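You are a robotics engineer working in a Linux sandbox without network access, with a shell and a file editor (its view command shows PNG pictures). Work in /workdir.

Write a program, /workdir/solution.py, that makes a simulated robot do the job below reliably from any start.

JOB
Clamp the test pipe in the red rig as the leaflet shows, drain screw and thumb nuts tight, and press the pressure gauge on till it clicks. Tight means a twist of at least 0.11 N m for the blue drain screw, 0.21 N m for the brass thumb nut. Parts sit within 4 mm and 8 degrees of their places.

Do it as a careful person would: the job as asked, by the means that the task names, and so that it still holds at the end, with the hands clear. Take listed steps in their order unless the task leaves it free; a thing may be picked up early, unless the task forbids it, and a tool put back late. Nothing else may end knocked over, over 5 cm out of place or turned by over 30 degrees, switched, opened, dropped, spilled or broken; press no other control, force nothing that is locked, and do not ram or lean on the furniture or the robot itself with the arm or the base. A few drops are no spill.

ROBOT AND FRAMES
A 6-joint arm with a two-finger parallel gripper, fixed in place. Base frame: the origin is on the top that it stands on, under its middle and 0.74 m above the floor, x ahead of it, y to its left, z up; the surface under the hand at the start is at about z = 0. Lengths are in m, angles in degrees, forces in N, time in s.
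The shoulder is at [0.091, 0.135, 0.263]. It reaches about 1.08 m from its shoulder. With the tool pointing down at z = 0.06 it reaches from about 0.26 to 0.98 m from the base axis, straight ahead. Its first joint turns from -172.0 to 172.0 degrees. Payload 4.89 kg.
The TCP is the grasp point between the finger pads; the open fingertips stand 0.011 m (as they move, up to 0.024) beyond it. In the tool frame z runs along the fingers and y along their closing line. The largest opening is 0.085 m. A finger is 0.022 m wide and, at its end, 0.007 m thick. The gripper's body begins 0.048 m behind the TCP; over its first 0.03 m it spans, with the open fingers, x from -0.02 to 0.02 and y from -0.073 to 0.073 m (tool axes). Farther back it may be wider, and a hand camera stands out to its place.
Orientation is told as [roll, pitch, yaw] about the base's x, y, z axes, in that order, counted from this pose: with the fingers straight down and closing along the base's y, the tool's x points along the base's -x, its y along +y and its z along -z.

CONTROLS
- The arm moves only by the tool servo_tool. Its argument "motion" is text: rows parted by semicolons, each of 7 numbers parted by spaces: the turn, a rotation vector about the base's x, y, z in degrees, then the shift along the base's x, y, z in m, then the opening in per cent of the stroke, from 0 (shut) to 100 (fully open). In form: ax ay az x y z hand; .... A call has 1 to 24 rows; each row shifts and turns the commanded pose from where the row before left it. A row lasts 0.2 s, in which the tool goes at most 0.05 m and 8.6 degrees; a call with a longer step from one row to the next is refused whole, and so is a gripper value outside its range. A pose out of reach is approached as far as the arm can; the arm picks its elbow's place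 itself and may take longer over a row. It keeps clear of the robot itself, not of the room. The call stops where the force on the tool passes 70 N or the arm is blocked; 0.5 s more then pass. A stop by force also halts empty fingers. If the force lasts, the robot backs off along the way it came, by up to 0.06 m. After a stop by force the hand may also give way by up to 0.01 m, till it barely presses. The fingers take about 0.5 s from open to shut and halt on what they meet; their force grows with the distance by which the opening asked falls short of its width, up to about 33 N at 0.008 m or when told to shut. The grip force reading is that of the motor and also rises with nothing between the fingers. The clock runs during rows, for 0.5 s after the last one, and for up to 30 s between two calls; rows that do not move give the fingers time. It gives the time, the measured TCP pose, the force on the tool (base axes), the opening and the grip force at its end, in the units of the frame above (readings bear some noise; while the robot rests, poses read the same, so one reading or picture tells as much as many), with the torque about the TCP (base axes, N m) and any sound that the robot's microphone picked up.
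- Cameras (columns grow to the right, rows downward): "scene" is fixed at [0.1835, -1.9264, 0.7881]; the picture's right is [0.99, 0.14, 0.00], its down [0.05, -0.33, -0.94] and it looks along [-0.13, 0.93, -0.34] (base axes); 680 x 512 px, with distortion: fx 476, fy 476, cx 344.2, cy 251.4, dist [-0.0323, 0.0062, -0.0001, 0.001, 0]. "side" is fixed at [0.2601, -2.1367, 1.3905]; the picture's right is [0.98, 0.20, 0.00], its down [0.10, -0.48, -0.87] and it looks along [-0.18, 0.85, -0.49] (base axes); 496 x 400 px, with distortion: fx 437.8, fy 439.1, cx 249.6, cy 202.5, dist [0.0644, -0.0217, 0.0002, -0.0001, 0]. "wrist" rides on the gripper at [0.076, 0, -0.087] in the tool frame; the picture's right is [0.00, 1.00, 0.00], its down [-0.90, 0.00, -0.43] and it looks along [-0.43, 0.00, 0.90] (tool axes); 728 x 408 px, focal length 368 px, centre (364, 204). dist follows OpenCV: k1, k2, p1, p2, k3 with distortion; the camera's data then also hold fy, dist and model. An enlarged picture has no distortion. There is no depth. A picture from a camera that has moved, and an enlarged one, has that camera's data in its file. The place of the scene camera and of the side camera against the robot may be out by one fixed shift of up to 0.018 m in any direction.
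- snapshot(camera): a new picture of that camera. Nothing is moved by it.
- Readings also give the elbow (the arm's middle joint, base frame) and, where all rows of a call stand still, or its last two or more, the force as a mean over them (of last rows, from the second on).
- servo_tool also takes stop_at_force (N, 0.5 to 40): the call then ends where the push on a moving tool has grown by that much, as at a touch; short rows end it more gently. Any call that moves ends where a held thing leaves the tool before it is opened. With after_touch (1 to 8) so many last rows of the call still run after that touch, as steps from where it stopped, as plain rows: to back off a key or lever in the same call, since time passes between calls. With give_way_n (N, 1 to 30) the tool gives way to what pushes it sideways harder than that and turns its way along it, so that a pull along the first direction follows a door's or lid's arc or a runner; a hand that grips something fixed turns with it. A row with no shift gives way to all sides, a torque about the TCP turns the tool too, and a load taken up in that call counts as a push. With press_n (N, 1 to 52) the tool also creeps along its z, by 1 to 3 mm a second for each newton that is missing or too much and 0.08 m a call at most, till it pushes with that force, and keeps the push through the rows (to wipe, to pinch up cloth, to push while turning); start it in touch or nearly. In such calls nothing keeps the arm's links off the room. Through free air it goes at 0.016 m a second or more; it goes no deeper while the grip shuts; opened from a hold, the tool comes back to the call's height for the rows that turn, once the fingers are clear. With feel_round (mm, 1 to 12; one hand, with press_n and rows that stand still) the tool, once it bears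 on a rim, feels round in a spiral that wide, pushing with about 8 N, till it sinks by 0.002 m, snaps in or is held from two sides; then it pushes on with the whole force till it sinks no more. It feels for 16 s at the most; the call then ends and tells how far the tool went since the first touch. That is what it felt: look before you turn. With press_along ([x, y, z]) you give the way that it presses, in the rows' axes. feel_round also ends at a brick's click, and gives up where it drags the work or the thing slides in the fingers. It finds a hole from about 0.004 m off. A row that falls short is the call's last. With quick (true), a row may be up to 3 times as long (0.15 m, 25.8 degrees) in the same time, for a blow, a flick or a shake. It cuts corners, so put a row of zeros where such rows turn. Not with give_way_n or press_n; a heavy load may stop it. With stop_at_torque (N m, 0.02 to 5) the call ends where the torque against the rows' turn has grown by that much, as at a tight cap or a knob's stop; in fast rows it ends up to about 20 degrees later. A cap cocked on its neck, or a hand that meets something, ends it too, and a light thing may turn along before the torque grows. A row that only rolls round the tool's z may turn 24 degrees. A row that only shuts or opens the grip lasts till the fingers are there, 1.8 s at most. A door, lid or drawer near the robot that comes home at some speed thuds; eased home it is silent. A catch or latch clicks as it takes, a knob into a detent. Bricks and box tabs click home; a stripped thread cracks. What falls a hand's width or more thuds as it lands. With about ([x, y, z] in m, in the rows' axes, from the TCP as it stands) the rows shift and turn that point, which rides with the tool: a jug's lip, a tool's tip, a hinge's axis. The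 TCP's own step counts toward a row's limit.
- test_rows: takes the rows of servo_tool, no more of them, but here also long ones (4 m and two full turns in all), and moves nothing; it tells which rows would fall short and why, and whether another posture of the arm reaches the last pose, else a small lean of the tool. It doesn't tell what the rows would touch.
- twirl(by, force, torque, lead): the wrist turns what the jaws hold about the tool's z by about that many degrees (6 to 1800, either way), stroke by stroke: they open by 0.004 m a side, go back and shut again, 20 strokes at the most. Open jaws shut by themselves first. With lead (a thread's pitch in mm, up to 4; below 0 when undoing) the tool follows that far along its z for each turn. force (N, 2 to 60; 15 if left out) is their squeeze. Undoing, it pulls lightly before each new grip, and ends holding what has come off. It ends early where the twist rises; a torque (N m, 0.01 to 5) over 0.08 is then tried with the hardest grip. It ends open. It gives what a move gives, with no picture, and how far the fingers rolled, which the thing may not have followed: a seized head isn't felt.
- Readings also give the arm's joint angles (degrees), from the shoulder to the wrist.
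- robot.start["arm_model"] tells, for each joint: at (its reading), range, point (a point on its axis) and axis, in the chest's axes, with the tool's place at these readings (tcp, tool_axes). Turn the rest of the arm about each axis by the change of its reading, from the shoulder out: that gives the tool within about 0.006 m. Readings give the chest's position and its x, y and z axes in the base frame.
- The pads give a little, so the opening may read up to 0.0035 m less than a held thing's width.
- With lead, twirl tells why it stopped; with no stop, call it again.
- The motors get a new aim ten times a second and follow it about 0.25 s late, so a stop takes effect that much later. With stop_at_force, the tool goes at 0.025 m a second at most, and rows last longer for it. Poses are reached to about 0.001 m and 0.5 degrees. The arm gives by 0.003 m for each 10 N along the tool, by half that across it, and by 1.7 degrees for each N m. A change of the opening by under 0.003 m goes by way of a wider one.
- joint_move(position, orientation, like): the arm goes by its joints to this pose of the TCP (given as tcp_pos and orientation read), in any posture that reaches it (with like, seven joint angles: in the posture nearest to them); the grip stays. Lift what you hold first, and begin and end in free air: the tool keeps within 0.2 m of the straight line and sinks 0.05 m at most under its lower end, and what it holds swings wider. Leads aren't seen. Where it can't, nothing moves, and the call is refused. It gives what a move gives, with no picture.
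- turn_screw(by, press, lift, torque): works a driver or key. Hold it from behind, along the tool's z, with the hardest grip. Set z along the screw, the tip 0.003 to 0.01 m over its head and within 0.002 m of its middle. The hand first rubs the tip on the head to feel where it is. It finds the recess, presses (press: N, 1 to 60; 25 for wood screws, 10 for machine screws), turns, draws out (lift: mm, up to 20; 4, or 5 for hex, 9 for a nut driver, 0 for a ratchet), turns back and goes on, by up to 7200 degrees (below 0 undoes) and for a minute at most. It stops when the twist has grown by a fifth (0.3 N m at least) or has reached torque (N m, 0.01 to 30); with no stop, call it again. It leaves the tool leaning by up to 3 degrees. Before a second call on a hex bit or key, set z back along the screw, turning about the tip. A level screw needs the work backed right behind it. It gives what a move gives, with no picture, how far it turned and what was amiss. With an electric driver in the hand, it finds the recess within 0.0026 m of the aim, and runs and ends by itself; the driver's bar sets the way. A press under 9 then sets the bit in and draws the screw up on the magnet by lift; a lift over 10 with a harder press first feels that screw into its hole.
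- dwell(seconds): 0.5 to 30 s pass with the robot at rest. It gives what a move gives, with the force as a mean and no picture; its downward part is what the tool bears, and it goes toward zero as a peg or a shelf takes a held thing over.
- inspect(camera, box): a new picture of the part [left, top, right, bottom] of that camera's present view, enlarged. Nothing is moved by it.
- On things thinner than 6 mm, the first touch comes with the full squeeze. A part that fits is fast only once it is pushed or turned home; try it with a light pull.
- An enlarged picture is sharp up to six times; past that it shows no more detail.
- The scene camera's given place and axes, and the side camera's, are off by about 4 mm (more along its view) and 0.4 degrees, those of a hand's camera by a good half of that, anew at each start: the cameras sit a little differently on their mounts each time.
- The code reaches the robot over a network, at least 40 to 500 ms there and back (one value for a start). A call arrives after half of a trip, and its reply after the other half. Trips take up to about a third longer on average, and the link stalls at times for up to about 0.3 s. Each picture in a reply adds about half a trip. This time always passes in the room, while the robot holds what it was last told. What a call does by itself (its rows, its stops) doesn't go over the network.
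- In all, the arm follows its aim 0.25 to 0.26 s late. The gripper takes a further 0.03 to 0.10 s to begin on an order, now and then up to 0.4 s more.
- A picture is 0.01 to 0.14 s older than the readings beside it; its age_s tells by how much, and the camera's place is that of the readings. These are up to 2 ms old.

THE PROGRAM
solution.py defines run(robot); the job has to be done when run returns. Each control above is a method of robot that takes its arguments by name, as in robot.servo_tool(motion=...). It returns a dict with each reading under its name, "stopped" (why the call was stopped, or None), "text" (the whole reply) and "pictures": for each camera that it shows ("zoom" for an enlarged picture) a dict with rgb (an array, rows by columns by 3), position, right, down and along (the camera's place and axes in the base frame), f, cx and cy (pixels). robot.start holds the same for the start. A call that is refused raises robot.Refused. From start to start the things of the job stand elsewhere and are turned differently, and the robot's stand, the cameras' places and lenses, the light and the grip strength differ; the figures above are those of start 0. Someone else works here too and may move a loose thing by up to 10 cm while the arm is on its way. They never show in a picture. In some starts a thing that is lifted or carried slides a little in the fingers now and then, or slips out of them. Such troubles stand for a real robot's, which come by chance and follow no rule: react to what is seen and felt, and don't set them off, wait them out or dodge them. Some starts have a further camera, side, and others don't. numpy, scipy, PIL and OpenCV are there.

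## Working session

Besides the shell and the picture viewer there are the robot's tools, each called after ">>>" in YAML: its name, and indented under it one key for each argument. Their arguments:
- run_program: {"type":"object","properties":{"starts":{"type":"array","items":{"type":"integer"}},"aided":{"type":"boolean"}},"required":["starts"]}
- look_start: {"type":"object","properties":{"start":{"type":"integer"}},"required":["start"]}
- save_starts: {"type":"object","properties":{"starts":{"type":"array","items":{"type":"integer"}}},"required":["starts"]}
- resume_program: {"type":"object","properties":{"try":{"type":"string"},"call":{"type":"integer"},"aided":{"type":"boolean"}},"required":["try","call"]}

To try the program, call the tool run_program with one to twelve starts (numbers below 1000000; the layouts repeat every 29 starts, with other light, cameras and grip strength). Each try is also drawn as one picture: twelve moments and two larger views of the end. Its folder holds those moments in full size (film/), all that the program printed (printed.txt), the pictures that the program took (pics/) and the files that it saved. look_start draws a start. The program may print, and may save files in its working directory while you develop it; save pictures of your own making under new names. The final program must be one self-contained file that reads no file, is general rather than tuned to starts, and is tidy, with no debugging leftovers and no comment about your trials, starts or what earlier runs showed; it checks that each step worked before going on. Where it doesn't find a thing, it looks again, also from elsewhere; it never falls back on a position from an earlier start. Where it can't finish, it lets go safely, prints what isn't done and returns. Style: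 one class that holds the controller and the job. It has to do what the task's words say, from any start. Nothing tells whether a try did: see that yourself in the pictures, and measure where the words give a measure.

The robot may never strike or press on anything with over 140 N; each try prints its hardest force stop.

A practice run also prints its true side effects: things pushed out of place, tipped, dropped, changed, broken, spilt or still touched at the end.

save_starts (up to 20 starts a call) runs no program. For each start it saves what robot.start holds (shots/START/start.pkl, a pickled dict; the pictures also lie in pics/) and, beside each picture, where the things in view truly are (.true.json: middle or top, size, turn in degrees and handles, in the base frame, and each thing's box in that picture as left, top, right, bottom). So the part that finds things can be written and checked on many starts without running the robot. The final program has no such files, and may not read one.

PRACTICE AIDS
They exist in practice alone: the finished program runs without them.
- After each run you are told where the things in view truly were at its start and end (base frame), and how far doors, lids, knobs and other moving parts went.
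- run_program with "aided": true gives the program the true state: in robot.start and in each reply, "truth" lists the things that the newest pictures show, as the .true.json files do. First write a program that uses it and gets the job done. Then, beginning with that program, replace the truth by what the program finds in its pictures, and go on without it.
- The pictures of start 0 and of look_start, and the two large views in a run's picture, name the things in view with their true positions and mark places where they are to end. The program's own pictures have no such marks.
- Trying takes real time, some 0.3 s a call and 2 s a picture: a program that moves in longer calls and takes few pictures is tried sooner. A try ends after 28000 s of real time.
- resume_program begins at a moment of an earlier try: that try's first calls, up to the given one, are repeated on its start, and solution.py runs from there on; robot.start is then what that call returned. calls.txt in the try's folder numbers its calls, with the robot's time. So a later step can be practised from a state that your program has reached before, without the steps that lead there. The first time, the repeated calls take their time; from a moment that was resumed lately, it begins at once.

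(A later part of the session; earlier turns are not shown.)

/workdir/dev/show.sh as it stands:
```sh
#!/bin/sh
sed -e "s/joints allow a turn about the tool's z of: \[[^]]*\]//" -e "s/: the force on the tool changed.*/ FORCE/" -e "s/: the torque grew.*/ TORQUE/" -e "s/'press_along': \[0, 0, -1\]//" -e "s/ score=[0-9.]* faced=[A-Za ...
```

```bash
cd /workdir; for s in 0 3; do echo == $s; dev/show.sh runs/020_start$s/log.txt | grep -A22 "STRIP TEST" | cut -c1-220; done; ls runs/020_start3; cat runs/020_start3/printed.txt
```

```text
== 0
STRIP TEST
 #76 t197 servo1 (418.0 -459.4 132.0) o [-0.2 -0.1 92.8] j -158.2 F [-0.08 0.3 -0.42] T [0.02 -0.03 0.01] w37.1 g0
 #77 t199 servo6 (416.9 -459.0 87.4) o [0.3 -0.1 92.7] j -158.1 F [0.4 -0.4 0.7] T [-0.02 0.01 0.01] w37.1 g0
 #78 t201 servo6 {stop_at_force: 8} (417.0 -459.4 60.9) o [-0.2 -0.1 92.7] j -158.3 F [0.1 -0.5 0.1] T [0.02 0.01 -0.01] w37.1 g0
 #79 t203 servo5 (417.2 -459.0 62.0) o [-0.1 0.4 99.5] j -165.0 F [-1.59 0.34 0.98] T [-0.03 0.1 -0.03] w24.7 g32
 #80 t205 servo4 (417.3 -459.4 61.9) o [0.0 0.2 92.3] j -157.7 F [0.7 -3.3 2.2] T [-0.08 0.01 0.32] w24.4 g33
 #81 t206 servo4 (417.3 -459.0 61.7) o [-0.1 0.3 84.4] j -149.8 F [-0.2 -1.9 2.4] T [-0.05 -0.05 0.32] w24.9 g33
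 #82 t208 servo4 (417.8 -458.3 61.8) o [-0.1 0.3 76.2] j -141.5 F [0.1 0.8 0.5] T [-0.03 0.01 0.25] w24.9 g33
 #83 t209 servo4 (417.8 -458.6 61.7) o [0.0 0.4 68.3] j -133.5 F [0.8 0.1 0.3] T [-0.02 0.03 0.38] w24.9 g33
 #84 t211 servo4 (417.9 -458.7 61.6) o [-0.2 0.2 59.9] j -125.3 F [0.2 0.0 3.0] T [0.04 0.07 0.28] w24.9 g33
 #85 t212 servo4 (417.8 -458.8 61.6) o [-0.1 0.3 51.9] j -117.2 F [-0.8 0.8 3.5] T [-0.03 0.03 0.21] w24.9 g33
 #86 t214 servo4 (417.9 -458.7 61.5) o [-0.3 0.1 44.5] j -109.9 F [0.0 0.2 0.9] T [0.01 -0.01 0.43] w24.9 g32
 #87 t216 servo4 (417.9 -458.9 61.5) o [-0.2 0.1 36.1] j -101.5 F [0.5 0.1 0.1] T [-0.01 0.0 0.33] w24.9 g33
 #88 t217 servo4 (417.9 -459.1 61.5) o [-0.1 0.2 28.1] j -93.4 F [0.0 -0.3 0.0] T [0.0 0.01 0.26] w24.9 g33
 #89 t219 servo4 (418.2 -459.0 61.5) o [-0.2 0.2 20.3] j -85.6 F [0.7 -3.2 -0.8] T [0.01 0.01 0.41] w24.9 g33
 #90 t220 servo4 (418.3 -459.1 61.3) o [-0.6 0.1 12.4] j -77.6 F [1.8 -4.0 -0.4] T [-0.02 0.04 0.29] w24.9 g33
 #91 t222 servo4 (417.5 -459.3 61.4) o [-0.5 -0.2 4.0] j -69.4 F [1.9 -3.8 -0.3] T [-0.02 -0.01 0.29] w24.3 g32
 #92 t223 servo4 (417.7 -459.4 61.4) o [-0.4 -0.4 -3.8] j -61.7 F [1.4 -2.7 -0.6] T [-0.04 0.02 0.37] w24.7 g33
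 #93 t225 servo4 (417.5 -459.4 61.5) o [-0.5 -0.2 -12.1] j -53.2 F [0.5 -3.6 0.9] T [0.01 0.0 0.27] w24.7 g33
let_go
 #94 t226 servo1 (417.4 -459.2 61.3) o [-0.5 -0.2 -12.1] j -53.2 F [-0.05 -1.38 -0.11] T [0.04 0.0 0.0] w38.4 g0
 #95 t227 servo2 (417.7 -458.2 130.8) o [-0.5 -0.3 -12.1] j -53.2 F [-0.1 0.6 -0.6] T [0.01 0.01 -0.02] w38.4 g0
 #96 t229 servo1 (417.9 -458.4 130.6) o [-0.5 -0.2 -12.1] j -53.2 F [0.08 0.21 -0.04] T [0.0 0.02 0.02] w85.1 g0
== 3
STRIP TEST
 #294 t713 servo1 (578.4 -309.8 229.6) o [-0.3 0.0 111.8] j -155.6 F [0.14 0.05 0.31] T [0.01 0.01 -0.02] w42.3 g0
 #295 t716 servo8 (461.4 -311.8 186.4) o [0.0 0.1 102.7] j -155.8 F [0.0 -0.4 1.0] T [-0.02 0.0 -0.02] w42.3 g0
 #296 t718 servo6 {stop_at_force: 8} (462.1 -311.3 159.4) o [-0.3 -0.2 102.7] j -155.9 F [-0.8 0.7 -0.5] T [0.06 -0.02 -0.01] w42.3 g0
 #297 t720 servo5 (462.3 -311.1 159.7) o [0.0 0.1 111.7] j -164.7 F [1.19 0.61 0.82] T [-0.09 0.05 0.01] w29.5 g43
 #298 t721 servo4 (462.1 -310.9 159.6) o [-0.1 0.0 104.6] j -157.6 F [0.3 3.7 1.3] T [0.08 -0.07 0.4] w29.1 g43
 #299 t723 servo4 (462.0 -311.0 159.4) o [-0.2 0.1 96.7] j -149.8 F [3.8 -0.4 2.0] T [0.03 -0.08 0.42] w29.4 g43
 #300 t725 servo4 (461.9 -310.8 159.1) o [0.0 -0.1 88.4] j -141.4 F [1.6 2.1 -0.2] T [0.03 -0.04 0.21] w30.0 g42
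 #301 t726 servo4 (461.9 -311.5 159.1) o [0.2 -0.2 80.1] j -133.2 F [1.8 2.6 -0.4] T [0.02 -0.12 -0.02] w29.2 g43
 #302 t728 servo4 (461.7 -311.4 159.0) o [0.1 0.1 72.8] j -125.8 F [-0.6 0.0 0.2] T [0.0 -0.02 0.56] w29.2 g43
 #303 t730 servo4 (461.6 -311.3 158.9) o [0.0 0.1 64.8] j -117.8 F [-1.2 0.2 0.2] T [0.02 0.09 0.4] w29.9 g42
 #304 t731 servo4 (461.5 -311.1 159.0) o [0.0 0.1 56.3] j -109.3 F [-0.1 0.4 0.0] T [-0.03 -0.03 0.24] w29.9 g43
 #305 t733 servo4 (460.8 -311.5 158.9) o [0.1 0.0 48.3] j -101.4 F [-0.4 0.1 0.3] T [0.02 -0.01 0.13] w29.4 g43
 #306 t735 servo4 (461.3 -310.7 159.1) o [0.3 0.3 41.1] j -94.1 F [-3.7 1.4 0.6] T [-0.18 -0.06 0.56] w29.7 g42
 #307 t736 servo4 (461.0 -310.9 158.8) o [0.6 0.1 32.8] j -85.8 F [-3.2 3.7 2.9] T [0.15 0.11 0.38] w29.8 g43
 #308 t738 servo4 (461.5 -310.4 158.7) o [0.3 0.1 24.1] j -77.1 F [0.3 3.1 0.4] T [-0.06 -0.06 0.17] w29.6 g42
 #309 t740 servo4 (461.2 -310.4 158.8) o [0.2 0.4 16.3] j -69.2 F [-2.8 3.7 0.7] T [0.06 0.08 0.23] w29.1 g43
 #310 t741 servo4 (461.4 -310.3 158.9) o [0.4 0.3 9.0] j -62.0 F [-1.5 4.9 0.0] T [0.06 0.05 0.57] w29.6 g43
 #311 t743 servo4 (461.6 -310.2 158.8) o [0.2 0.3 0.6] j -53.5 F [0.4 3.3 -0.4] T [0.03 -0.01 0.32] w30.0 g42
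let_go
 #312 t744 servo1 (461.6 -310.2 158.8) o [0.3 0.3 0.4] j -53.4 F [-0.11 0.11 0.06] T [-0.01 0.0 -0.03] w43.8 g0
 #313 t746 servo2 (461.7 -311.1 227.0) o [0.2 0.2 -0.1] j -53.0 F [-0.7 0.4 -0.7] T [-0.03 -0.03 0.02] w43.8 g0
 #314 t748 servo1 (461.9 -311.5 227.1) o [0.3 0.3 0.0] j -53.0 F [0.17 -0.01 -0.01] T [-0.02 -0.01 0.02] w84.7 g0
calls.txt
film
film.png
log.txt
pics
printed.txt
rec.pkl
solution.py
screw: tight at 0.31 N m
nut: tight at 0.43 and 0.38 N m
The pipe is clamped and the gauge is on.
calls 342 pictures 41 t 813.8 cpu 39
```

```bash
cd /workdir; for s in 0 4 8; do echo == $s; dev/show.sh runs/020_start$s/log.txt | tail -14 | cut -c1-260; done
```

```text
== 0
..confirm {washer (485.0 -250.2 -0.1)y0 t0.0}
 #156 look 24 confirm
..=> confirm True {washer (485.4 -249.8 0.3)y2 t0.0} TRUE [((485.0 -250.0 0.0) -61.0 0) ((502.0 -174.0 0.0) -147.0 0)] cpu26
..choose_hold {washer (485.4 -249.8 0.3)y2 t0.0} [36] [0]
..=> choose_hold {(0.0 0.0 25.8)y150 t0.0 lean=0 offset=0 cost=0.006 direct=True} cpu27
..pick_up {washer (485.4 -249.8 0.3)y2 t0.0} {(0.0 0.0 25.8)y150 t0.0 lean=0 offset=0 cost=0.006 direct=True}
 #157 t345 servo1 (485.2 -250.3 125.5) o [-0.2 0.2 -27.4] j -18.8 F [0.6 0.5 0.1] T [-0.02 0.01 0.02] w35.0 g0
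 #158 t350 servo20 {stop_at_force: 5} (485.1 -251.1 24.4) o [0.1 -0.2 -27.9] j -18.6 F [-0.4 -0.2 -0.7] T [-0.02 0.07 -0.04] w35.0 g0
 #159 t351 servo1 (485.1 -251.0 24.4) o [0.1 -0.2 -27.8] j -18.6 F [-0.15 -0.08 0.07] T [0.02 0.0 -0.02] w21.8 g33
 #160 t352 servo3 {stop_at_force: 15} (484.8 -251.9 36.4) u12.3 o [0.1 -0.2 -27.8] j -18.6 F [1.8 0.1 -0.7] T [0.01 0.02 0.0] w21.8 g33
..=> pick_up True cpu27
.feed {washer} None
..!! feed ValueError(matmul: Input operand 0 does not have enough dimensions (has 0 gufunc core with signature (n?k)(km?)->(n?m?) requires 1))
.!! fit_part ValueError(matmul: Input operand 0 does not have enough dimensions (has 0 gufunc core with signature (n?k)(km?)->(n?m?) requires 1))
== 4
..confirm {washer (698.3 -310.6 0.0)y0 t0.0}
 #145 look 26 confirm
..=> confirm True {washer (698.7 -310.4 0.4)y-1 t0.0} TRUE [((698.0 -311.0 0.0) 19.0 0) ((743.0 -396.0 0.0) 180.0 0)] cpu24
..choose_hold {washer (698.7 -310.4 0.4)y-1 t0.0} [36] [0]
..=> choose_hold {(0.0 0.0 25.8)y80 t0.0 lean=0 offset=0 cost=1.003 direct=True} cpu25
..pick_up {washer (698.7 -310.4 0.4)y-1 t0.0} {(0.0 0.0 25.8)y80 t0.0 lean=0 offset=0 cost=1.003 direct=True}
 #146 t318 servo1 (698.2 -311.9 127.1) o [0.2 -0.2 -101.2] j 64.3 F [0.5 -0.1 1.3] T [0.0 -0.01 -0.02] w35.0 g0
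 #147 t323 servo21 {stop_at_force: 5} (697.0 -309.8 23.7) o [0.0 0.3 -101.2] j 64.3 F [0.2 1.1 -0.5] T [0.01 -0.02 0.02] w35.0 g0
 #148 t325 servo1 (697.0 -309.8 24.1) o [0.0 0.3 -101.2] j 64.3 F [-0.14 0.23 0.79] T [0.01 0.0 -0.02] w21.9 g39
 #149 t326 servo3 {stop_at_force: 15} (696.1 -310.2 36.6) u12.9 o [0.0 0.3 -101.2] j 64.2 F [-0.2 -0.6 -0.4] T [0.05 -0.03 -0.01] w21.9 g39
..=> pick_up True cpu25
.feed {washer} None
..!! feed ValueError(matmul: Input operand 0 does not have enough dimensions (has 0 gufunc core with signature (n?k)(km?)->(n?m?) requires 1))
.!! fit_part ValueError(matmul: Input operand 0 does not have enough dimensions (has 0 gufunc core with signature (n?k)(km?)->(n?m?) requires 1))
== 8
..confirm {seal (339.0 9.0 -0.6)y-1 t0.0}
 #92 look 15 confirm
..=> confirm True {seal (339.2 9.2 -0.7)y-1 t0.0} TRUE [((339.0 10.0 0.0) -50.0 0)] cpu19
..choose_hold {seal (339.2 9.2 -0.7)y-1 t0.0} [36] [1]
..=> choose_hold {(3.2 0.6 33.5)y-170 t10.0 lean=10 offset=0 cost=1.669 direct=True} cpu20
..pick_up {seal (339.2 9.2 -0.7)y-1 t0.0} {(3.2 0.6 33.5)y-170 t10.0 lean=10 offset=0 cost=1.669 direct=True}
 #93 t252 servo1 (343.0 9.9 124.8) o [-0.1 10.0 9.1] j -30.1 F [0.3 0.1 0.7] T [0.01 0.02 -0.01] w55.0 g0
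 #94 t256 servo19 {stop_at_force: 5} (344.1 11.3 36.0) o [0.0 10.0 8.6] j -29.4 F [0.0 -0.7 -0.3] T [0.03 0.02 -0.01] w55.0 g0
 #95 t258 servo1 (344.1 11.1 35.3) o [0.0 10.0 8.6] j -29.4 F [-0.02 -0.1 0.79] T [-0.03 -0.02 -0.01] w40.5 g40
 #96 t260 servo3 {stop_at_force: 15} (342.7 11.0 47.2) u11.2 o [-0.1 10.0 8.6] j -29.5 F [-0.3 -0.2 -0.5] T [0.01 0.03 0.04] w40.5 g40
..=> pick_up True cpu20
.feed {seal} None
..!! feed ValueError(matmul: Input operand 0 does not have enough dimensions (has 0 gufunc core with signature (n?k)(km?)->(n?m?) requires 1))
.!! fit_part ValueError(matmul: Input operand 0 does not have enough dimensions (has 0 gufunc core with signature (n?k)(km?)->(n?m?) requires 1))
```

```bash
cd /workdir; dev/show.sh runs/020_start5/log.txt | sed -n '/^fit_part/,$p' | cut -c1-230 | head -90
```

```text
fit_part {screw}
.fetch screw [36]
..choose_hold {screw (304.0 -352.4 -0.1)y0 t0.0} [36] [0]
..=> choose_hold {(0.0 0.0 42.6)y-60 t0.0 lean=0 offset=0 cost=0.136 direct=True} cpu12
 #21 t54 servo22 (301.0 -352.4 127.6) o [-0.1 -0.3 119.8] j 166.2 F [-0.4 -0.3 0.1] T [0.02 -0.02 -0.02] w85.3 g0
..confirm {screw (304.0 -352.4 -0.1)y0 t0.0}
 #22 look 9 confirm
..=> confirm True {screw (302.7 -352.4 1.8)y-2 t0.0} TRUE [((302.0 -352.0 0.5) 93.0 0)] cpu12
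..choose_hold {screw (302.7 -352.4 1.8)y-2 t0.0} [36] [0]
..=> choose_hold {(0.0 0.0 42.6)y-50 t0.0 lean=0 offset=0 cost=0.319 direct=True} cpu13
..pick_up {screw (302.7 -352.4 1.8)y-2 t0.0} {(0.0 0.0 42.6)y-50 t0.0 lean=0 offset=0 cost=0.319 direct=True}
 #23 t56 servo2 (304.1 -351.8 126.5) o [0.1 0.2 128.2] j 158.4 F [-0.5 -0.1 0.0] T [-0.02 -0.01 -0.02] w38.7 g0
 #24 t60 servo17 {stop_at_force: 5} (302.7 -351.4 44.5) o [-0.4 0.0 127.7] j 158.4 F [0.3 0.0 -0.3] T [-0.02 -0.03 0.02] w38.7 g0
 #25 t62 servo1 (302.7 -351.4 44.7) o [-0.4 0.0 127.7] j 158.4 F [-0.25 0.07 0.79] T [0.03 0.04 -0.02] w24.3 g42
 #26 t63 servo3 {stop_at_force: 15} (302.8 -351.7 55.7) u12.9 o [-0.4 0.0 127.7] j 158.4 F [-0.4 0.2 -0.2] T [-0.04 0.0 0.01] w24.3 g42
..=> pick_up True cpu13
.feed {screw} (347.3 -600.7 19.0)y-45 t0.0
 #27 t69 servo24 (327.3 -441.0 212.0) u169.2 o [0.2 0.3 -114.6] j 40.5 F [-0.1 0.5 -0.5] T [-0.01 -0.04 -0.01] w24.3 g42
 #28 t74 servo24 (346.1 -571.2 214.6) u171.8 o [-0.1 0.2 50.9] j -126.3 F [0.4 0.2 -0.1] T [0.0 0.01 0.02] w24.3 g42
 #29 t77 servo11 (347.4 -600.6 91.6) u48.8 o [-0.1 -0.1 84.7] j -160.8 F [-0.4 -0.2 1.1] T [-0.03 0.0 0.01] w24.3 g41
..measure_hold
 #30 look 10 measure_hold
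..=> measure_hold None in tool (1.1 -0.0 43.7) tilt 1.6 seen 0.53 base (347.4 -601.7 47.9)y-45 t1.7 TRUE [((347.0 -600.0 44.5) 51.0 1)] cpu13
 #31 t78 servo1 (346.9 -598.6 79.8) u36.2 o [0.2 1.3 85.1] j -160.9 F [-1.0 0.4 0.1] T [0.01 0.03 0.0] w24.3 g42
 #32 t80 servo4 {stop_at_force: 8} (347.1 -598.9 75.1) u31.5 o [0.2 1.8 85.0] j -160.8 F [-3.0 -1.3 0.9] T [-0.01 0.11 -0.02] w24.3 g42 stopped in row 4 FORCE
 #33 t83 servo12 {press_n: 6 give_way_n: 2 } (346.6 -599.1 74.9) u31.3 o [-0.4 1.5 84.7] j -160.7 F [-0.87 0.38 5.36] T [0.04 -0.05 0.02] w24.3 g42
 #34 t100 servo12 {press_n: 8 feel_round: 3 } (345.0 -599.6 74.5) u30.9 o [-2.1 1.8 85.3] j -162.1 F [0.83 0.06 7.31] T [-0.19 -0.41 0.01] w24.3 g41 the tool went since the first touch: [-0.0015 -0.0005 -0.0003]
 #35 t101 servo1 (339.0 -596.0 89.3) u45.7 o [-1.0 1.1 85.3] j -162.2 F [0.2 -1.0 -0.2] T [0.06 -0.03 -0.01] w23.6 g0
..!! feed RuntimeError("the screw doesnt slide in")
.!! fit_part RuntimeError("the screw doesnt slide in")
fit_part {screw}
.feed {screw} (347.3 -600.7 19.0)y-45 t0.0
 #36 t102 servo7 (339.1 -596.3 90.1) u46.5 o [-1.1 1.1 85.3] j -162.2 F [-0.5 0.3 0.5] T [0.0 -0.01 0.05] w0.0 g34 stopped in row 2: the held thing left the tool; the commanded pose is now the measured one
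..!! feed RuntimeError(the screw has left the fingers)
.!! fit_part RuntimeError(the screw has left the fingers)
fit_part {screw}
.fetch screw [36]
..choose_hold {screw (339.1 -596.3 0.0)y0 t0.0} [36] [0]
...!! choose_hold RuntimeError(the hand has no room to grip the screw)
..!! fetch RuntimeError(the hand has no room to grip the screw)
.!! fit_part RuntimeError(the hand has no room to grip the screw)
 #37 t105 servo6 (339.1 -597.0 329.5) o [-1.0 1.1 85.3] j -162.2 F [-0.3 0.8 1.0] T [0.0 -0.01 -0.02] w0.0 g34
```

```bash
cd /workdir; dev/show.sh runs/020_start6/log.txt | grep -n -E "^\.?[a-z]|!!|=> (confirm|measure_hold|sits|choose_hold|pick_up)|left the" | cut -c1-200 | head -120
```

```text
1:survey
22:.remember [9] [8]
44:fit_part {screw}
45:.fetch screw [36]
47:..=> choose_hold {(0.0 0.0 42.6)y40 t0.0 lean=0 offset=0 cost=0.001 direct=True} cpu14
52:..=> confirm True {screw (316.4 -165.4 0.8)y0 t0.0} TRUE [((315.0 -165.0 0.5) 154.0 0)] cpu14
54:..=> choose_hold {(0.0 0.0 42.6)y40 t0.0 lean=0 offset=0 cost=0.001 direct=True} cpu15
60:..=> pick_up True cpu15
61:.feed {screw} (347.2 -530.5 19.0)y-135 t0.0
66:..=> measure_hold None in tool (1.7 -0.0 44.1) tilt 1.3 seen 0.63 base (348.0 -530.7 50.0)y-135 t1.3 TRUE [((348.0 -530.0 48.5) 26.0 0)] cpu15
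69:.start_thread {screw}
74:.run_down {screw} 1296.000
90: #50 t141 servo8 {stop_at_torque: 0.1} (347.5 -530.1 61.2) o [-1.3 -0.2 -12.7] j -61.5 F [-1.0 -2.2 0.2] T [-0.01 -0.03 -0.02] w24.8 g5 stopped in row 6: the held thing left the tool; the commanded
92:.let_go
96:tighten [1]
97:.run_down {screw} 320
106:.run_down {screw} 320
112:.run_down {screw} 320
116:.twist {screw}
126:.let_go
130:.sits {screw} (347.2 -530.5 19.0)y0 t0.0
132:.=> sits (347.1 -530.6 18.8)y-0 t0.0 seen 1.00 TRUE [((347.0 -530.0 19.5) 26.0 0)] cpu17
133:fit_part {seal}
134:.fetch seal [36]
136:..=> choose_hold {(0.0 0.0 32.0)y-100 t0.0 lean=0 offset=0 cost=0.008 direct=True} cpu17
140:..=> confirm True {seal (471.7 -647.6 -0.4)y1 t0.0} TRUE [((471.0 -647.0 0.0) 4.0 0)] cpu17
142:..=> choose_hold {(0.0 0.0 32.0)y-100 t0.0 lean=0 offset=0 cost=0.003 direct=True} cpu18
148:..=> pick_up True cpu18
149:.feed {seal} (396.8 -481.1 16.0)y-165 t0.0
150: #85 t210 servo24 (474.1 -646.6 194.3) u160.4 o [0.2 0.2 81.2] j -148.5 F [1.0 -1.2 0.0] T [0.02 0.03 -0.01] w0.0 g19 stopped in row 7: the held thing left the tool; the commanded pose is now the 
151:..!! feed RuntimeError(the seal has left the fingers)
152:.!! fit_part RuntimeError(the seal has left the fingers)
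153:fit_part {seal}
154:.fetch seal [36]
156:..=> choose_hold {(0.0 0.0 32.0)y-100 t0.0 lean=0 offset=0 cost=0.003 direct=True} cpu19
160:..=> confirm True {seal (474.0 -646.9 -1.2)y-1 t0.0} TRUE [((473.0 -647.0 0.0) 3.0 0)] cpu19
162:..=> choose_hold {(0.0 0.0 32.0)y-100 t0.0 lean=0 offset=0 cost=0.004 direct=True} cpu20
168:..=> pick_up True cpu20
169:.feed {seal} (396.8 -481.1 16.0)y-165 t0.0
174:..=> measure_hold None in tool (0.6 0.2 32.3) tilt 0.2 seen 1.00 base (399.5 -482.7 40.4)y-165 t0.3 TRUE [((399.0 -481.0 42.0) -160.0 0)] cpu20
177:.let_go
181:.sits {seal} (396.8 -481.1 16.0)y-165 t0.0
183:.=> sits (396.4 -480.9 16.3)y-165 t0.3 seen 0.78 TRUE [((395.0 -481.0 16.0) -161.0 0)] cpu20
184:fit_part {pipe}
185:.fetch pipe [36]
187:..=> choose_hold {(0.0 0.0 69.3)y110 t0.0 lean=0 offset=0 cost=0.009 direct=True} cpu21
191:..=> confirm True {pipe (407.2 -281.8 -0.1)y10 t0.0} TRUE [((407.0 -282.0 0.0) -106.0 0)] cpu21
193:..=> choose_hold {(0.0 0.0 69.3)y100 t0.0 lean=0 offset=0 cost=0.001 direct=True} cpu22
199:..=> pick_up True cpu22
200:.feed {pipe} (396.4 -480.9 24.0)y15 t0.0
204:..=> measure_hold None in tool (1.2 0.0 68.2) tilt 0.0 seen 0.98 base (395.9 -477.8 54.6)y15 t0.1 TRUE [((395.0 -478.0 54.0) -101.0 0)] cpu23
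207:.let_go
211:.sits {pipe} (396.4 -480.9 24.0)y15 t0.0
213:.=> sits (397.0 -480.2 23.8)y15 t0.2 seen 0.97 TRUE [((397.0 -480.0 24.0) -101.0 0)] cpu23
214:fit_part {plug}
215:.fetch plug [36]
217:..=> choose_hold {(0.0 0.0 46.4)y100 t0.0 lean=0 offset=0 cost=0.010 direct=True} cpu23
221:..=> confirm True {plug (210.9 -400.5 -0.2)y1 t0.0} TRUE [((210.0 -400.0 0.0) 125.0 0)] cpu24
223:..=> choose_hold {(0.0 0.0 46.4)y100 t0.0 lean=0 offset=0 cost=0.004 direct=True} cpu24
229:..=> pick_up True cpu24
230:.feed {plug} (397.0 -480.2 92.0)y15 t0.0
234:..=> measure_hold None in tool (0.3 0.2 50.7) tilt 0.3 seen 0.96 base (396.8 -480.2 120.1)y14 t0.6 TRUE [((396.0 -479.0 121.0) 138.0 1)] cpu25
237:.let_go
241:.sits {plug} (397.0 -480.2 92.0)y15 t0.0
243:.=> sits (397.6 -480.7 88.9)y15 t0.6 seen 0.98 TRUE [((397.0 -480.0 92.0) 138.0 0)] cpu25
244:fit_part {bar}
245:.fetch bar [2]
247:..=> choose_hold {(26.0 0.0 24.6)y180 t0.0 lean=0 offset=0.026 cost=4.244 direct=True} cpu25
251:..=> confirm True {bar (525.9 -430.7 8.6)y33 t13.3} TRUE [((526.0 -431.0 8.0) 33.0 14)] cpu25
253:..=> choose_hold {(26.0 0.0 24.6)y180 t0.0 lean=0 offset=0.026 cost=4.042 direct=True} cpu26
259:..=> pick_up True cpu26
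260:.feed {bar} (396.8 -481.1 112.0)y-45 t0.0
264:..=> measure_hold None in tool (27.7 -0.1 26.9) tilt -0.2 seen 1.00 base (400.2 -479.2 170.5)y-45 t0.2 TRUE [((400.0 -479.0 171.0) -45.0 0)] cpu26
270:..!! feed RuntimeError("the bar doesnt slide in")
271:.!! fit_part RuntimeError("the bar doesnt slide in")
272:fit_part {bar}
273:.feed {bar} (396.8 -481.1 112.0)y-45 t0.0
277:..=> measure_hold None in tool (26.9 -0.3 28.5) tilt 4.8 seen 1.00 base (396.1 -481.2 168.6)y-45 t5.3 TRUE [((395.0 -480.0 168.0) -45.0 5)] cpu26
280:.let_go
284:.sits {bar} (396.8 -481.1 112.0)y-45 t0.0
286:.=> sits (396.6 -481.0 112.0)y-45 t0.2 seen 0.99 TRUE [((396.0 -481.0 112.0) -45.0 0)] cpu26
287:fit_part {washer}
288:.fetch washer [36]
290:..=> choose_hold {(0.0 0.0 25.8)y150 t0.0 lean=0 offset=0 cost=0.008 direct=True} cpu27
294:..=> confirm True {washer (581.9 -498.0 -0.3)y1 t0.0} TRUE [((581.0 -497.0 0.0) -92.0 0) ((286.0 -648.0 0.0) 128.0 0)] cpu27
296:..=> choose_hold {(0.0 0.0 25.8)y100 t0.0 lean=0 offset=0 cost=0.123 direct=True} cpu28
303:..=> pick_up True cpu28
304:.feed {washer} (355.8 -440.0 124.0)y5 t0.0
308:..=> measure_hold None in tool (-1.2 0.1 25.4) tilt -0.8 seen 0.91 base (357.5 -440.1 168.3)y5 t0.7 TRUE [((357.0 -439.0 169.0) -88.0 1) ((286.0 -648.0 0.0) 128.0 0)] cpu28
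312:.let_go
316:.sits {washer} (355.8 -440.0 124.0)y5 t0.0
318:.=> sits (356.2 -440.4 124.5)y5 t0.0 seen 0.97 TRUE [((356.0 -440.0 124.0) -88.0 0) ((286.0 -648.0 0.0) 128.0 0)] cpu28
319:fit_part {washer}
320:.fetch washer [36]
322:..=> choose_hold {(0.0 0.0 25.8)y90 t0.0 lean=0 offset=0 cost=0.009 direct=True} cpu29
326:..=> confirm True {washer (286.4 -648.6 0.2)y1 t0.0} TRUE [((356.0 -440.0 124.0) -88.0 0) ((286.0 -648.0 0.0) 128.0 0)] cpu29
328:..=> choose_hold {(0.0 0.0 25.8)y90 t0.0 lean=0 offset=0 cost=0.001 direct=True} cpu30
334:..=> pick_up True cpu30
335:.feed {washer} (437.7 -522.2 124.0)y25 t0.0
339:..=> measure_hold None in tool (-2.5 0.1 27.8) tilt -1.0 seen 1.00 base (437.3 -520.7 167.5)y25 t1.1 TRUE [((356.0 -440.0 124.0) -88.0 0) ((437.0 -520.0 168.0) 157.0 0)] cpu30
342:.let_go
346:.sits {washer} (437.7 -522.2 124.0)y25 t0.0
348:.=> sits (437.6 -522.4 123.6)y25 t0.0 seen 0.92 TRUE [((356.0 -440.0 124.0) -88.0 0) ((437.0 -522.0 124.0) 158.0 0)] cpu30
349:fit_part {nut}
350:.fetch nut [36]
352:..=> choose_hold {(0.0 0.0 27.7)y130 t0.0 lean=0 offset=0 cost=0.008 direct=True} cpu31
356:..=> confirm True {nut (623.5 -539.7 -0.1)y-0 t0.0} TRUE [((543.0 -553.0 0.0) 109.0 0) ((623.0 -539.0 0.0) 90.0 0)] cpu31
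358:..=> choose_hold {(0.0 0.0 27.7)y130 t0.0 lean=0 offset=0 cost=0.002 direct=True} cpu32
364:..=> pick_up True cpu32
365:.feed {nut} (355.8 -440.0 132.0)y95 t0.0
366: #186 t400 servo23 (574.3 -531.8 195.3) u170.6 o [-0.1 -0.5 -34.2] j -22.2 F [-0.4 -1.0 0.2] T [-0.01 0.03 -0.03] w0.0 g19 heard: thud stopped in row 11: the held thing left the tool; the commande
367:..!! feed RuntimeError(the nut has left the fingers)
368:.!! fit_part RuntimeError(the nut has left the fingers)
369:fit_part {nut}
370:.fetch nut [36]
372:..=> choose_hold {(0.0 0.0 27.7)y-150 t0.0 lean=0 offset=0 cost=0.460 direct=True} cpu33
380:..=> confirm False {nut (574.3 -531.8 0.0)y0 t0.0} TRUE [((543.0 -553.0 0.0) 109.0 0) ((619.0 -534.0 0.0) 82.0 0)] cpu33
382:..=> choose_hold {(0.0 0.0 27.7)y-150 t0.0 lean=0 offset=0 cost=0.005 direct=True} cpu34
386:..=> confirm True {nut (619.5 -534.5 -0.5)y-0 t0.0} TRUE [((543.0 -553.0 0.0) 109.0 0) ((619.0 -534.0 0.0) 82.0 0)] cpu34
388:..=> choose_hold {(0.0 0.0 27.7)y-150 t0.0 lean=0 offset=0 cost=0.000 direct=True} cpu35
```

```bash
cd /workdir; dev/show.sh runs/020_start6/log.txt | sed -n '388,480p' | cut -c1-200 | grep -v "servo[0-9]* (" ; echo ...; dev/show.sh runs/020_start6/log.txt | tail -32 | cut -c1-200
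```

```text
..=> choose_hold {(0.0 0.0 27.7)y-150 t0.0 lean=0 offset=0 cost=0.000 direct=True} cpu35
..pick_up {nut (619.5 -534.5 -0.5)y-0 t0.0} {(0.0 0.0 27.7)y-150 t0.0 lean=0 offset=0 cost=0.000 direct=True}
 #192 t415 servo20 {stop_at_force: 5} (619.3 -536.1 26.0) o [-0.1 0.0 30.1] j -83.8 F [0.3 0.0 0.9] T [0.01 -0.02 0.01] w44.6 g0
 #194 t418 servo3 {stop_at_force: 15} (620.2 -534.9 38.3) u11.6 o [-0.1 0.0 30.1] j -83.7 F [0.7 -0.1 -0.6] T [0.02 0.01 0.01] w29.8 g24
..=> pick_up True cpu35
.feed {nut} (355.8 -440.0 132.0)y15 t0.0
..measure_hold
 #196 look 35 measure_hold
..=> measure_hold None in tool (-1.3 -0.2 26.8) tilt 0.9 seen 0.89 base (355.1 -439.3 168.0)y15 t0.7 TRUE [((543.0 -553.0 0.0) 109.0 0) ((354.0 -440.0 169.0) 90.0 1)] cpu35
 #198 t425 servo6 {stop_at_force: 8} (355.8 -441.2 176.2) u149.4 o [0.2 1.0 45.1] j -115.4 F [-0.2 0.0 0.1] T [0.0 0.03 0.01] w28.9 g24 stopped in row 5 FORCE
 #199 t429 servo12 {press_n: 6 give_way_n: 2 } (355.1 -439.8 165.2) u138.4 o [-0.1 0.7 44.8] j -115.3 F [-0.33 1.75 2.37] T [0.07 0.01 0.0] w28.9 g24
.start_thread {nut}
 #200 t434 servo23 {press_n: 4 } (355.0 -440.0 164.4) u137.6 o [-0.6 0.8 -116.1] j 45.2 F [-7.7 3.0 4.7] T [-0.02 -0.03 -0.02] w28.9 g23
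..is_fast
 #201 t435 servo7 {stop_at_force: 5} (355.0 -439.9 164.4) u137.6 o [-0.6 0.8 -116.3] j 45.4 F [-3.5 -0.2 -0.7] T [-0.06 -0.01 0.03] w28.9 g24 stopped in row 2 FORCE
..=> is_fast True cpu35
.run_down {nut} 1296.000
 #203 t444 servo15 {stop_at_torque: 0.1} (356.8 -441.4 157.4) o [0.5 -0.4 130.0] j 159.6 F [-3.5 -3.7 0.0] T [-0.04 0.02 0.05] w28.6 g3
 #205 t453 servo15 {stop_at_torque: 0.1} (356.4 -441.2 159.3) o [-0.1 -0.1 130.4] j 158.8 F [-2.7 -5.0 1.4] T [-0.09 0.07 0.07] w29.2 g5
 #207 t463 servo15 {stop_at_torque: 0.1} (355.9 -440.2 157.7) o [0.3 0.0 130.4] j 159.0 F [-3.3 -6.1 1.6] T [-0.11 0.06 0.02] w28.7 g4
 #209 t472 servo15 {stop_at_torque: 0.1} (356.1 -440.3 158.6) o [0.5 -0.1 140.5] j 149.0 F [-3.6 2.0 1.4] T [0.01 0.06 -0.04] w29.0 g5 stopped in row 15: the held thing left the tool; the commanded po
.=> run_down True cpu35
.let_go
fit_part {nut}
.fetch nut [36]
..choose_hold {nut (544.0 -552.9 -1.0)y0 t0.0} [36] [0]
..=> choose_hold {(0.0 0.0 27.7)y-30 t0.0 lean=0 offset=0 cost=0.005 direct=True} cpu36
..confirm {nut (544.0 -552.9 -1.0)y0 t0.0}
 #214 look 36 confirm
..=> confirm True {nut (543.7 -553.0 -0.6)y-1 t0.0} TRUE [((543.0 -553.0 0.0) 109.0 0) ((355.0 -440.0 134.0) 65.0 0)] cpu36
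..choose_hold {nut (543.7 -553.0 -0.6)y-1 t0.0} [36] [0]
..=> choose_hold {(0.0 0.0 27.7)y-30 t0.0 lean=0 offset=0 cost=0.002 direct=True} cpu37
..pick_up {nut (543.7 -553.0 -0.6)y-1 t0.0} {(0.0 0.0 27.7)y-30 t0.0 lean=0 offset=0 cost=0.002 direct=True}
 #216 t487 servo20 {stop_at_force: 5} (542.7 -553.8 26.6) o [-0.1 0.0 149.4] j 151.1 F [-0.5 0.1 -0.5] T [-0.01 0.01 0.02] w44.5 g0
 #218 t490 servo3 {stop_at_force: 15} (543.1 -553.4 38.2) u11.0 o [-0.1 0.0 149.4] j 151.2 F [-0.2 0.0 -0.2] T [0.01 -0.03 -0.01] w29.6 g24
..=> pick_up True cpu37
.feed {nut} (437.7 -522.2 132.0)y-55 t0.0
..measure_hold
 #222 look 37 measure_hold
..=> measure_hold None in tool (-0.5 -0.3 26.8) tilt 0.7 seen 0.96 base (437.3 -521.8 170.4)y-55 t0.5 TRUE [((437.0 -522.0 171.0) 53.0 2) ((355.0 -440.0 134.0) 65.0 0)] cpu38
 #224 t506 servo6 {stop_at_force: 8} (437.2 -521.7 165.4) u138.6 o [-0.2 0.6 94.5] j -160.7 F [-0.1 2.6 1.5] T [0.03 -0.05 0.02] w29.1 g24
.start_thread {nut}
 #225 t511 servo23 {press_n: 4 } (437.1 -522.1 164.5) u137.7 o [-0.3 1.0 -66.6] j 0.6 F [-4.2 2.9 4.0] T [0.06 -0.01 0.06] w29.1 g24
..is_fast
 #226 t512 servo7 {stop_at_force: 5} (437.1 -522.1 164.5) u137.7 o [-0.3 1.1 -66.5] j 0.5 F [-1.1 3.3 2.2] T [0.03 -0.01 -0.04] w29.1 g24 stopped in row 2 FORCE
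..=> is_fast True cpu38
.run_down {nut} 1296.000
 #228 t520 servo15 {stop_at_torque: 0.1} (437.8 -521.6 158.4) o [-0.5 -0.7 -155.5] j 89.6 F [0.2 1.3 -1.2] T [0.02 0.0 0.04] w28.9 g3 stopped in row 14: the held thing left the tool; the commanded pos
.=> run_down True cpu38
.let_go
tighten [2]
.run_down {nut} 320
 #234 t529 servo5 {stop_at_force: 8} (356.4 -442.7 159.2) o [-0.1 0.4 -160.9] j 90.0 F [0.9 0.0 0.0] T [0.02 0.0 0.02] w41.7 g0
 #236 t536 servo14 {stop_at_torque: 0.1} (355.1 -439.8 159.8) o [0.3 -0.2 134.3] j 155.0 F [-2.4 -3.7 0.5] T [-0.04 0.0 0.01] w28.8 g5
.=> run_down False cpu38
.run_down {nut} 320
 #239 t542 servo6 {stop_at_force: 8} (437.1 -521.8 159.7) o [-0.1 0.2 138.5] j 155.3 F [0.3 0.5 -0.7] T [0.01 -0.01 0.0] w41.6 g0
 #241 t550 servo14 {stop_at_torque: 0.1} (437.4 -522.2 158.1) o [0.2 -0.4 138.7] j 155.3 F [-1.9 3.7 0.1] T [0.03 -0.03 0.05] w28.9 g5
.=> run_down False cpu38
.run_down {nut} 320
 #244 t556 servo6 {stop_at_force: 8} (355.5 -438.5 159.0) o [-0.2 -0.1 134.2] j 155.1 F [-1.1 -0.2 -0.8] T [-0.02 0.01 0.0] w42.6 g0
 #246 t564 servo14 {stop_at_torque: 0.1} (355.2 -439.8 157.2) o [0.4 0.1 134.2] j 155.2 F [-0.1 0.8 0.1] T [-0.02 0.02 0.03] w29.8 g7
...
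 #911 t1597 servo5 (354.9 -438.7 159.3) o [-0.1 0.2 94.2] j -165.0 F [-1.78 0.14 0.73] T [0.02 0.0 -0.01] w30.1 g24
 #912 t1599 servo24 {stop_at_torque: 0.3} (354.8 -439.8 159.0) o [-0.4 0.1 78.4] j -149.3 F [-0.1 -0.4 0.1] T [0.04 0.05 0.04] w29.1 g24 stopped in row 6 TORQUE
 #913 t1600 servo2 (354.8 -439.8 159.0) o [-0.4 0.1 75.9] j -146.8 F [-0.3 -0.4 0.2] T [0.05 -0.01 0.29] w29.1 g24
 #914 t1601 dwell {seconds: 0.5} (354.8 -439.8 159.0) o [-0.4 0.1 75.8] j -146.8 F [-0.38 -0.18 0.51] T [0.02 -0.03 0.3] w29.2 g24
 #915 t1602 servo2 (354.8 -439.7 159.0) o [-0.5 0.1 73.1] j -144.1 F [0.7 -0.1 0.2] T [0.01 0.0 0.26] w29.2 g24
 #916 t1603 dwell {seconds: 0.5} (354.8 -439.7 159.0) o [-0.5 0.1 73.1] j -144.1 F [0.11 -0.21 0.36] T [0.02 -0.04 0.26] w29.2 g24
 #917 t1604 servo2 (354.8 -439.7 159.0) o [-0.5 0.1 69.8] j -140.8 F [-0.1 -0.9 0.8] T [-0.01 0.0 0.26] w30.0 g24
 #918 t1606 dwell {seconds: 0.5} (354.8 -439.7 159.0) o [-0.5 0.1 69.8] j -140.8 F [-0.32 -0.22 0.16] T [-0.04 -0.05 0.22] w30.0 g24
 #919 t1607 servo2 (354.8 -439.7 158.9) o [-0.5 0.1 66.9] j -137.8 F [-0.6 -0.5 0.7] T [0.0 0.0 0.21] w30.0 g24
 #920 t1608 dwell {seconds: 0.5} (354.8 -439.7 158.9) o [-0.5 0.1 66.8] j -137.8 F [-0.06 -0.05 0.19] T [-0.01 -0.03 0.17] w30.0 g24
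 #921 t1609 servo2 (354.8 -439.7 158.8) o [-0.5 0.1 63.9] j -134.8 F [-1.2 0.0 2.1] T [0.01 -0.01 0.12] w30.0 g24
 #922 t1610 dwell {seconds: 0.5} (354.8 -439.7 158.8) o [-0.5 0.2 63.9] j -134.8 F [-0.6 0.67 3.03] T [0.04 0.04 0.09] w30.0 g24
.=> twist 0.105 cpu53
.twist {nut}
 #923 t1611 servo1 (354.9 -439.7 157.9) o [-0.5 0.1 63.3] j -134.3 F [0.09 -0.04 0.41] T [0.01 0.02 -0.01] w42.1 g0
 #924 t1614 servo8 (438.3 -522.5 184.7) o [0.3 -0.2 68.3] j -134.4 F [-0.5 0.3 -0.1] T [0.01 0.03 0.01] w42.1 g0
 #925 t1616 servo5 {stop_at_force: 8} (437.3 -521.0 160.5) o [0.0 0.1 68.3] j -134.4 F [0.4 -0.4 0.6] T [-0.02 0.0 -0.02] w42.1 g0
 #926 t1618 servo6 (437.4 -522.3 160.9) o [-0.1 0.1 98.5] j -164.7 F [1.71 0.2 0.64] T [0.01 -0.06 0.02] w29.2 g24
 #927 t1619 servo24 {stop_at_torque: 0.3} (437.3 -522.7 160.8) o [-0.1 0.0 89.0] j -155.3 F [0.0 -0.9 0.7] T [0.0 -0.03 0.01] w29.3 g24 stopped in row 4 TORQUE
 #928 t1620 servo2 (437.3 -522.5 160.7) o [-0.1 0.2 86.4] j -152.6 F [0.1 -3.1 0.5] T [-0.09 0.04 0.27] w29.3 g24
 #929 t1621 dwell {seconds: 0.5} (437.3 -522.5 160.7) o [0.0 0.2 86.3] j -152.5 F [1.43 -2.92 -0.29] T [-0.03 0.08 0.27] w29.3 g24
 #930 t1622 servo2 (437.3 -521.8 160.7) o [-0.1 0.3 83.4] j -149.6 F [1.5 -2.8 -0.1] T [-0.02 -0.02 0.24] w29.7 g24
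 #931 t1624 dwell {seconds: 0.5} (437.3 -521.8 160.7) o [-0.1 0.3 83.4] j -149.5 F [1.57 -2.36 0.07] T [-0.04 -0.02 0.2] w29.7 g24
 #932 t1625 servo2 (437.4 -521.8 160.6) o [0.0 -0.1 80.4] j -146.6 F [0.5 -0.1 0.3] T [0.0 0.02 0.21] w29.7 g24
 #933 t1626 dwell {seconds: 0.5} (437.4 -521.8 160.6) o [0.0 -0.2 80.3] j -146.5 F [0.13 0.84 0.02] T [0.06 0.02 0.23] w29.7 g24
 #934 t1627 servo2 (437.4 -521.9 160.6) o [0.0 -0.2 77.4] j -143.6 F [-0.4 -0.4 0.4] T [0.03 0.01 0.21] w30.0 g23
 #935 t1628 dwell {seconds: 0.5} (437.4 -521.9 160.6) o [0.1 -0.2 77.4] j -143.6 F [-0.35 -0.06 0.14] T [0.05 0.0 0.16] w30.0 g23
 #936 t1629 servo2 (437.2 -522.2 160.6) o [-0.1 0.2 74.1] j -140.3 F [-1.0 -0.1 0.3] T [-0.02 0.02 0.15] w30.0 g24
 #937 t1630 dwell {seconds: 0.5} (437.3 -522.2 160.6) o [0.0 0.2 74.1] j -140.3 F [-0.65 0.1 0.1] T [-0.03 0.07 0.13] w30.0 g23
.=> twist 0.140 cpu53
.!! tighten RuntimeError("the nut doesnt get tight")
 #938 t1632 servo4 (439.3 -523.9 229.3) o [-0.6 0.7 73.9] j -139.9 F [-0.4 -0.3 2.5] T [0.0 0.04 0.02] w9.8 g0 stopped in row 3: the held thing left the tool; the commanded pose is now the measured on
```

```bash
cd /workdir; dev/show.sh runs/020_start17/log.txt | grep -n -B6 -A3 -E "70|left the" | grep -E -B6 -A3 "passed|left the|force on" | cut -c1-260 | tail -50
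```

```text
321- #160 t336 servo1 (459.1 -391.0 125.2) o [0.0 -0.1 -58.7] j 0.4 F [-0.7 0.3 0.1] T [0.0 -0.02 -0.02] w44.7 g0
322- #161 t341 servo20 {stop_at_force: 5} (459.1 -391.7 26.7) o [0.0 -0.1 -58.7] j 0.4 F [0.1 0.3 -0.3] T [-0.02 0.01 0.0] w44.7 g0
323- #162 t343 servo1 (459.0 -392.2 26.7) o [0.0 -0.1 -58.7] j 0.3 F [-0.13 -0.17 0.02] T [0.0 0.02 0.02] w29.0 g32
324- #163 t344 servo3 {stop_at_force: 15} (458.9 -392.0 38.9) u11.6 o [0.0 -0.1 -58.7] j 0.4 F [-0.1 -0.5 -0.7] T [-0.01 0.01 0.0] w29.0 g33
325-..=> pick_up True cpu28
326-.feed {nut} (309.6 -538.7 132.0)y80 t0.0
327: #164 t347 servo21 (438.6 -419.0 198.9) u171.6 o [0.1 -0.1 -45.0] j -16.6 F [0.2 1.3 0.0] T [-0.03 0.03 -0.02] w0.0 g26 heard: thud stopped in row 11: the held thing left the tool; the commanded pose is now the measured one
328:..!! feed RuntimeError(the nut has left the fingers)
329:.!! fit_part RuntimeError(the nut has left the fingers)
330-fit_part {nut}
331-.fetch nut [36]
332-..choose_hold {nut (438.6 -419.0 0.0)y0 t0.0} [36] [0]
--
347-..=> confirm True {nut (184.9 -121.1 -2.0)y1 t0.0} TRUE [((185.0 -120.0 0.0) 31.0 0) ((504.0 -455.0 0.0) -67.0 180)] cpu30
348-..choose_hold {nut (184.9 -121.1 -2.0)y1 t0.0} [36] [0]
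349-..=> choose_hold {(7.1 -2.6 28.0)y160 t30.0 lean=30 offset=0 cost=5.302 direct=False} cpu30
350-..pick_up {nut (184.9 -121.1 -2.0)y1 t0.0} {(7.1 -2.6 28.0)y160 t30.0 lean=30 offset=0 cost=5.302 direct=False}
351- #169 t359 servo1 (192.0 -123.9 126.3) o [0.0 29.7 -19.4] j -37.5 F [-0.6 -0.3 0.9] T [0.01 0.01 0.01] w44.8 g0
352: #170 t364 servo21 {stop_at_force: 5} (191.6 -123.6 24.4) o [0.0 29.7 -19.4] j -37.5 F [0.8 0.0 0.2] T [0.0 -0.01 0.03] w44.8 g0 stopped in row 21 FORCE
353: #171 t365 servo1 (193.3 -124.8 27.2) o [-0.1 29.8 -19.4] j -37.2 F [1.1 0.6 6.75] T [0.07 0.03 -0.03] w29.6 g33 stopped in row 1: the force on the tool passed its limit at 70 N (the readings are from after the stop); the commanded pose is now the measured
354- #172 t367 servo3 {stop_at_force: 15} (192.0 -123.6 38.4) u9.2 o [0.1 30.0 -19.4] j -37.2 F [0.2 0.5 -0.7] T [0.03 -0.01 -0.04] w29.6 g32
355-..=> pick_up True cpu30
356-..set_aside
--
396- #194 t417 servo15 {stop_at_torque: 0.1} (309.9 -537.7 157.8) o [0.1 -0.2 122.6] j 159.3 F [2.2 5.7 2.2] T [0.1 -0.07 0.02] w28.8 g7
397- #195 t423 servo19 (309.8 -541.0 160.5) o [-0.2 0.4 86.9] j -165.1 F [2.48 -0.35 0.98] T [0.0 0.03 0.04] w29.2 g9
398- #196 t426 servo15 {stop_at_torque: 0.1} (310.2 -538.4 158.3) o [-0.1 -0.1 122.8] j 159.1 F [2.9 8.9 2.6] T [0.13 -0.05 0.03] w29.0 g8
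399- #197 t432 servo19 (309.5 -541.4 160.7) o [0.0 0.3 86.9] j -165.1 F [4.48 -1.09 0.95] T [-0.03 -0.13 0.0] w29.1 g8
400- #198 t436 servo15 {stop_at_torque: 0.1} (309.7 -537.3 157.6) o [0.3 0.0 122.7] j 159.3 F [4.6 9.8 1.0] T [0.21 -0.05 0.02] w28.9 g8
401- #199 t442 servo19 (309.6 -543.3 160.5) o [-0.1 0.3 87.2] j -165.5 F [3.93 -1.35 0.14] T [-0.05 -0.02 -0.03] w29.4 g9
402: #200 t447 servo15 {stop_at_torque: 0.1} (310.0 -538.1 158.2) o [-0.3 0.2 138.3] j 143.4 F [0.9 -1.1 1.1] T [-0.01 -0.02 -0.01] w29.0 g5 stopped in row 15: the held thing left the tool; the commanded pose is now the measured one
403-.=> run_down True cpu33
404-.let_go
405- #201 t448 servo1 (309.1 -537.9 158.1) o [-0.3 0.2 138.3] j 143.3 F [0.47 -0.38 0.2] T [0.0 -0.03 0.04] w43.6 g0
```

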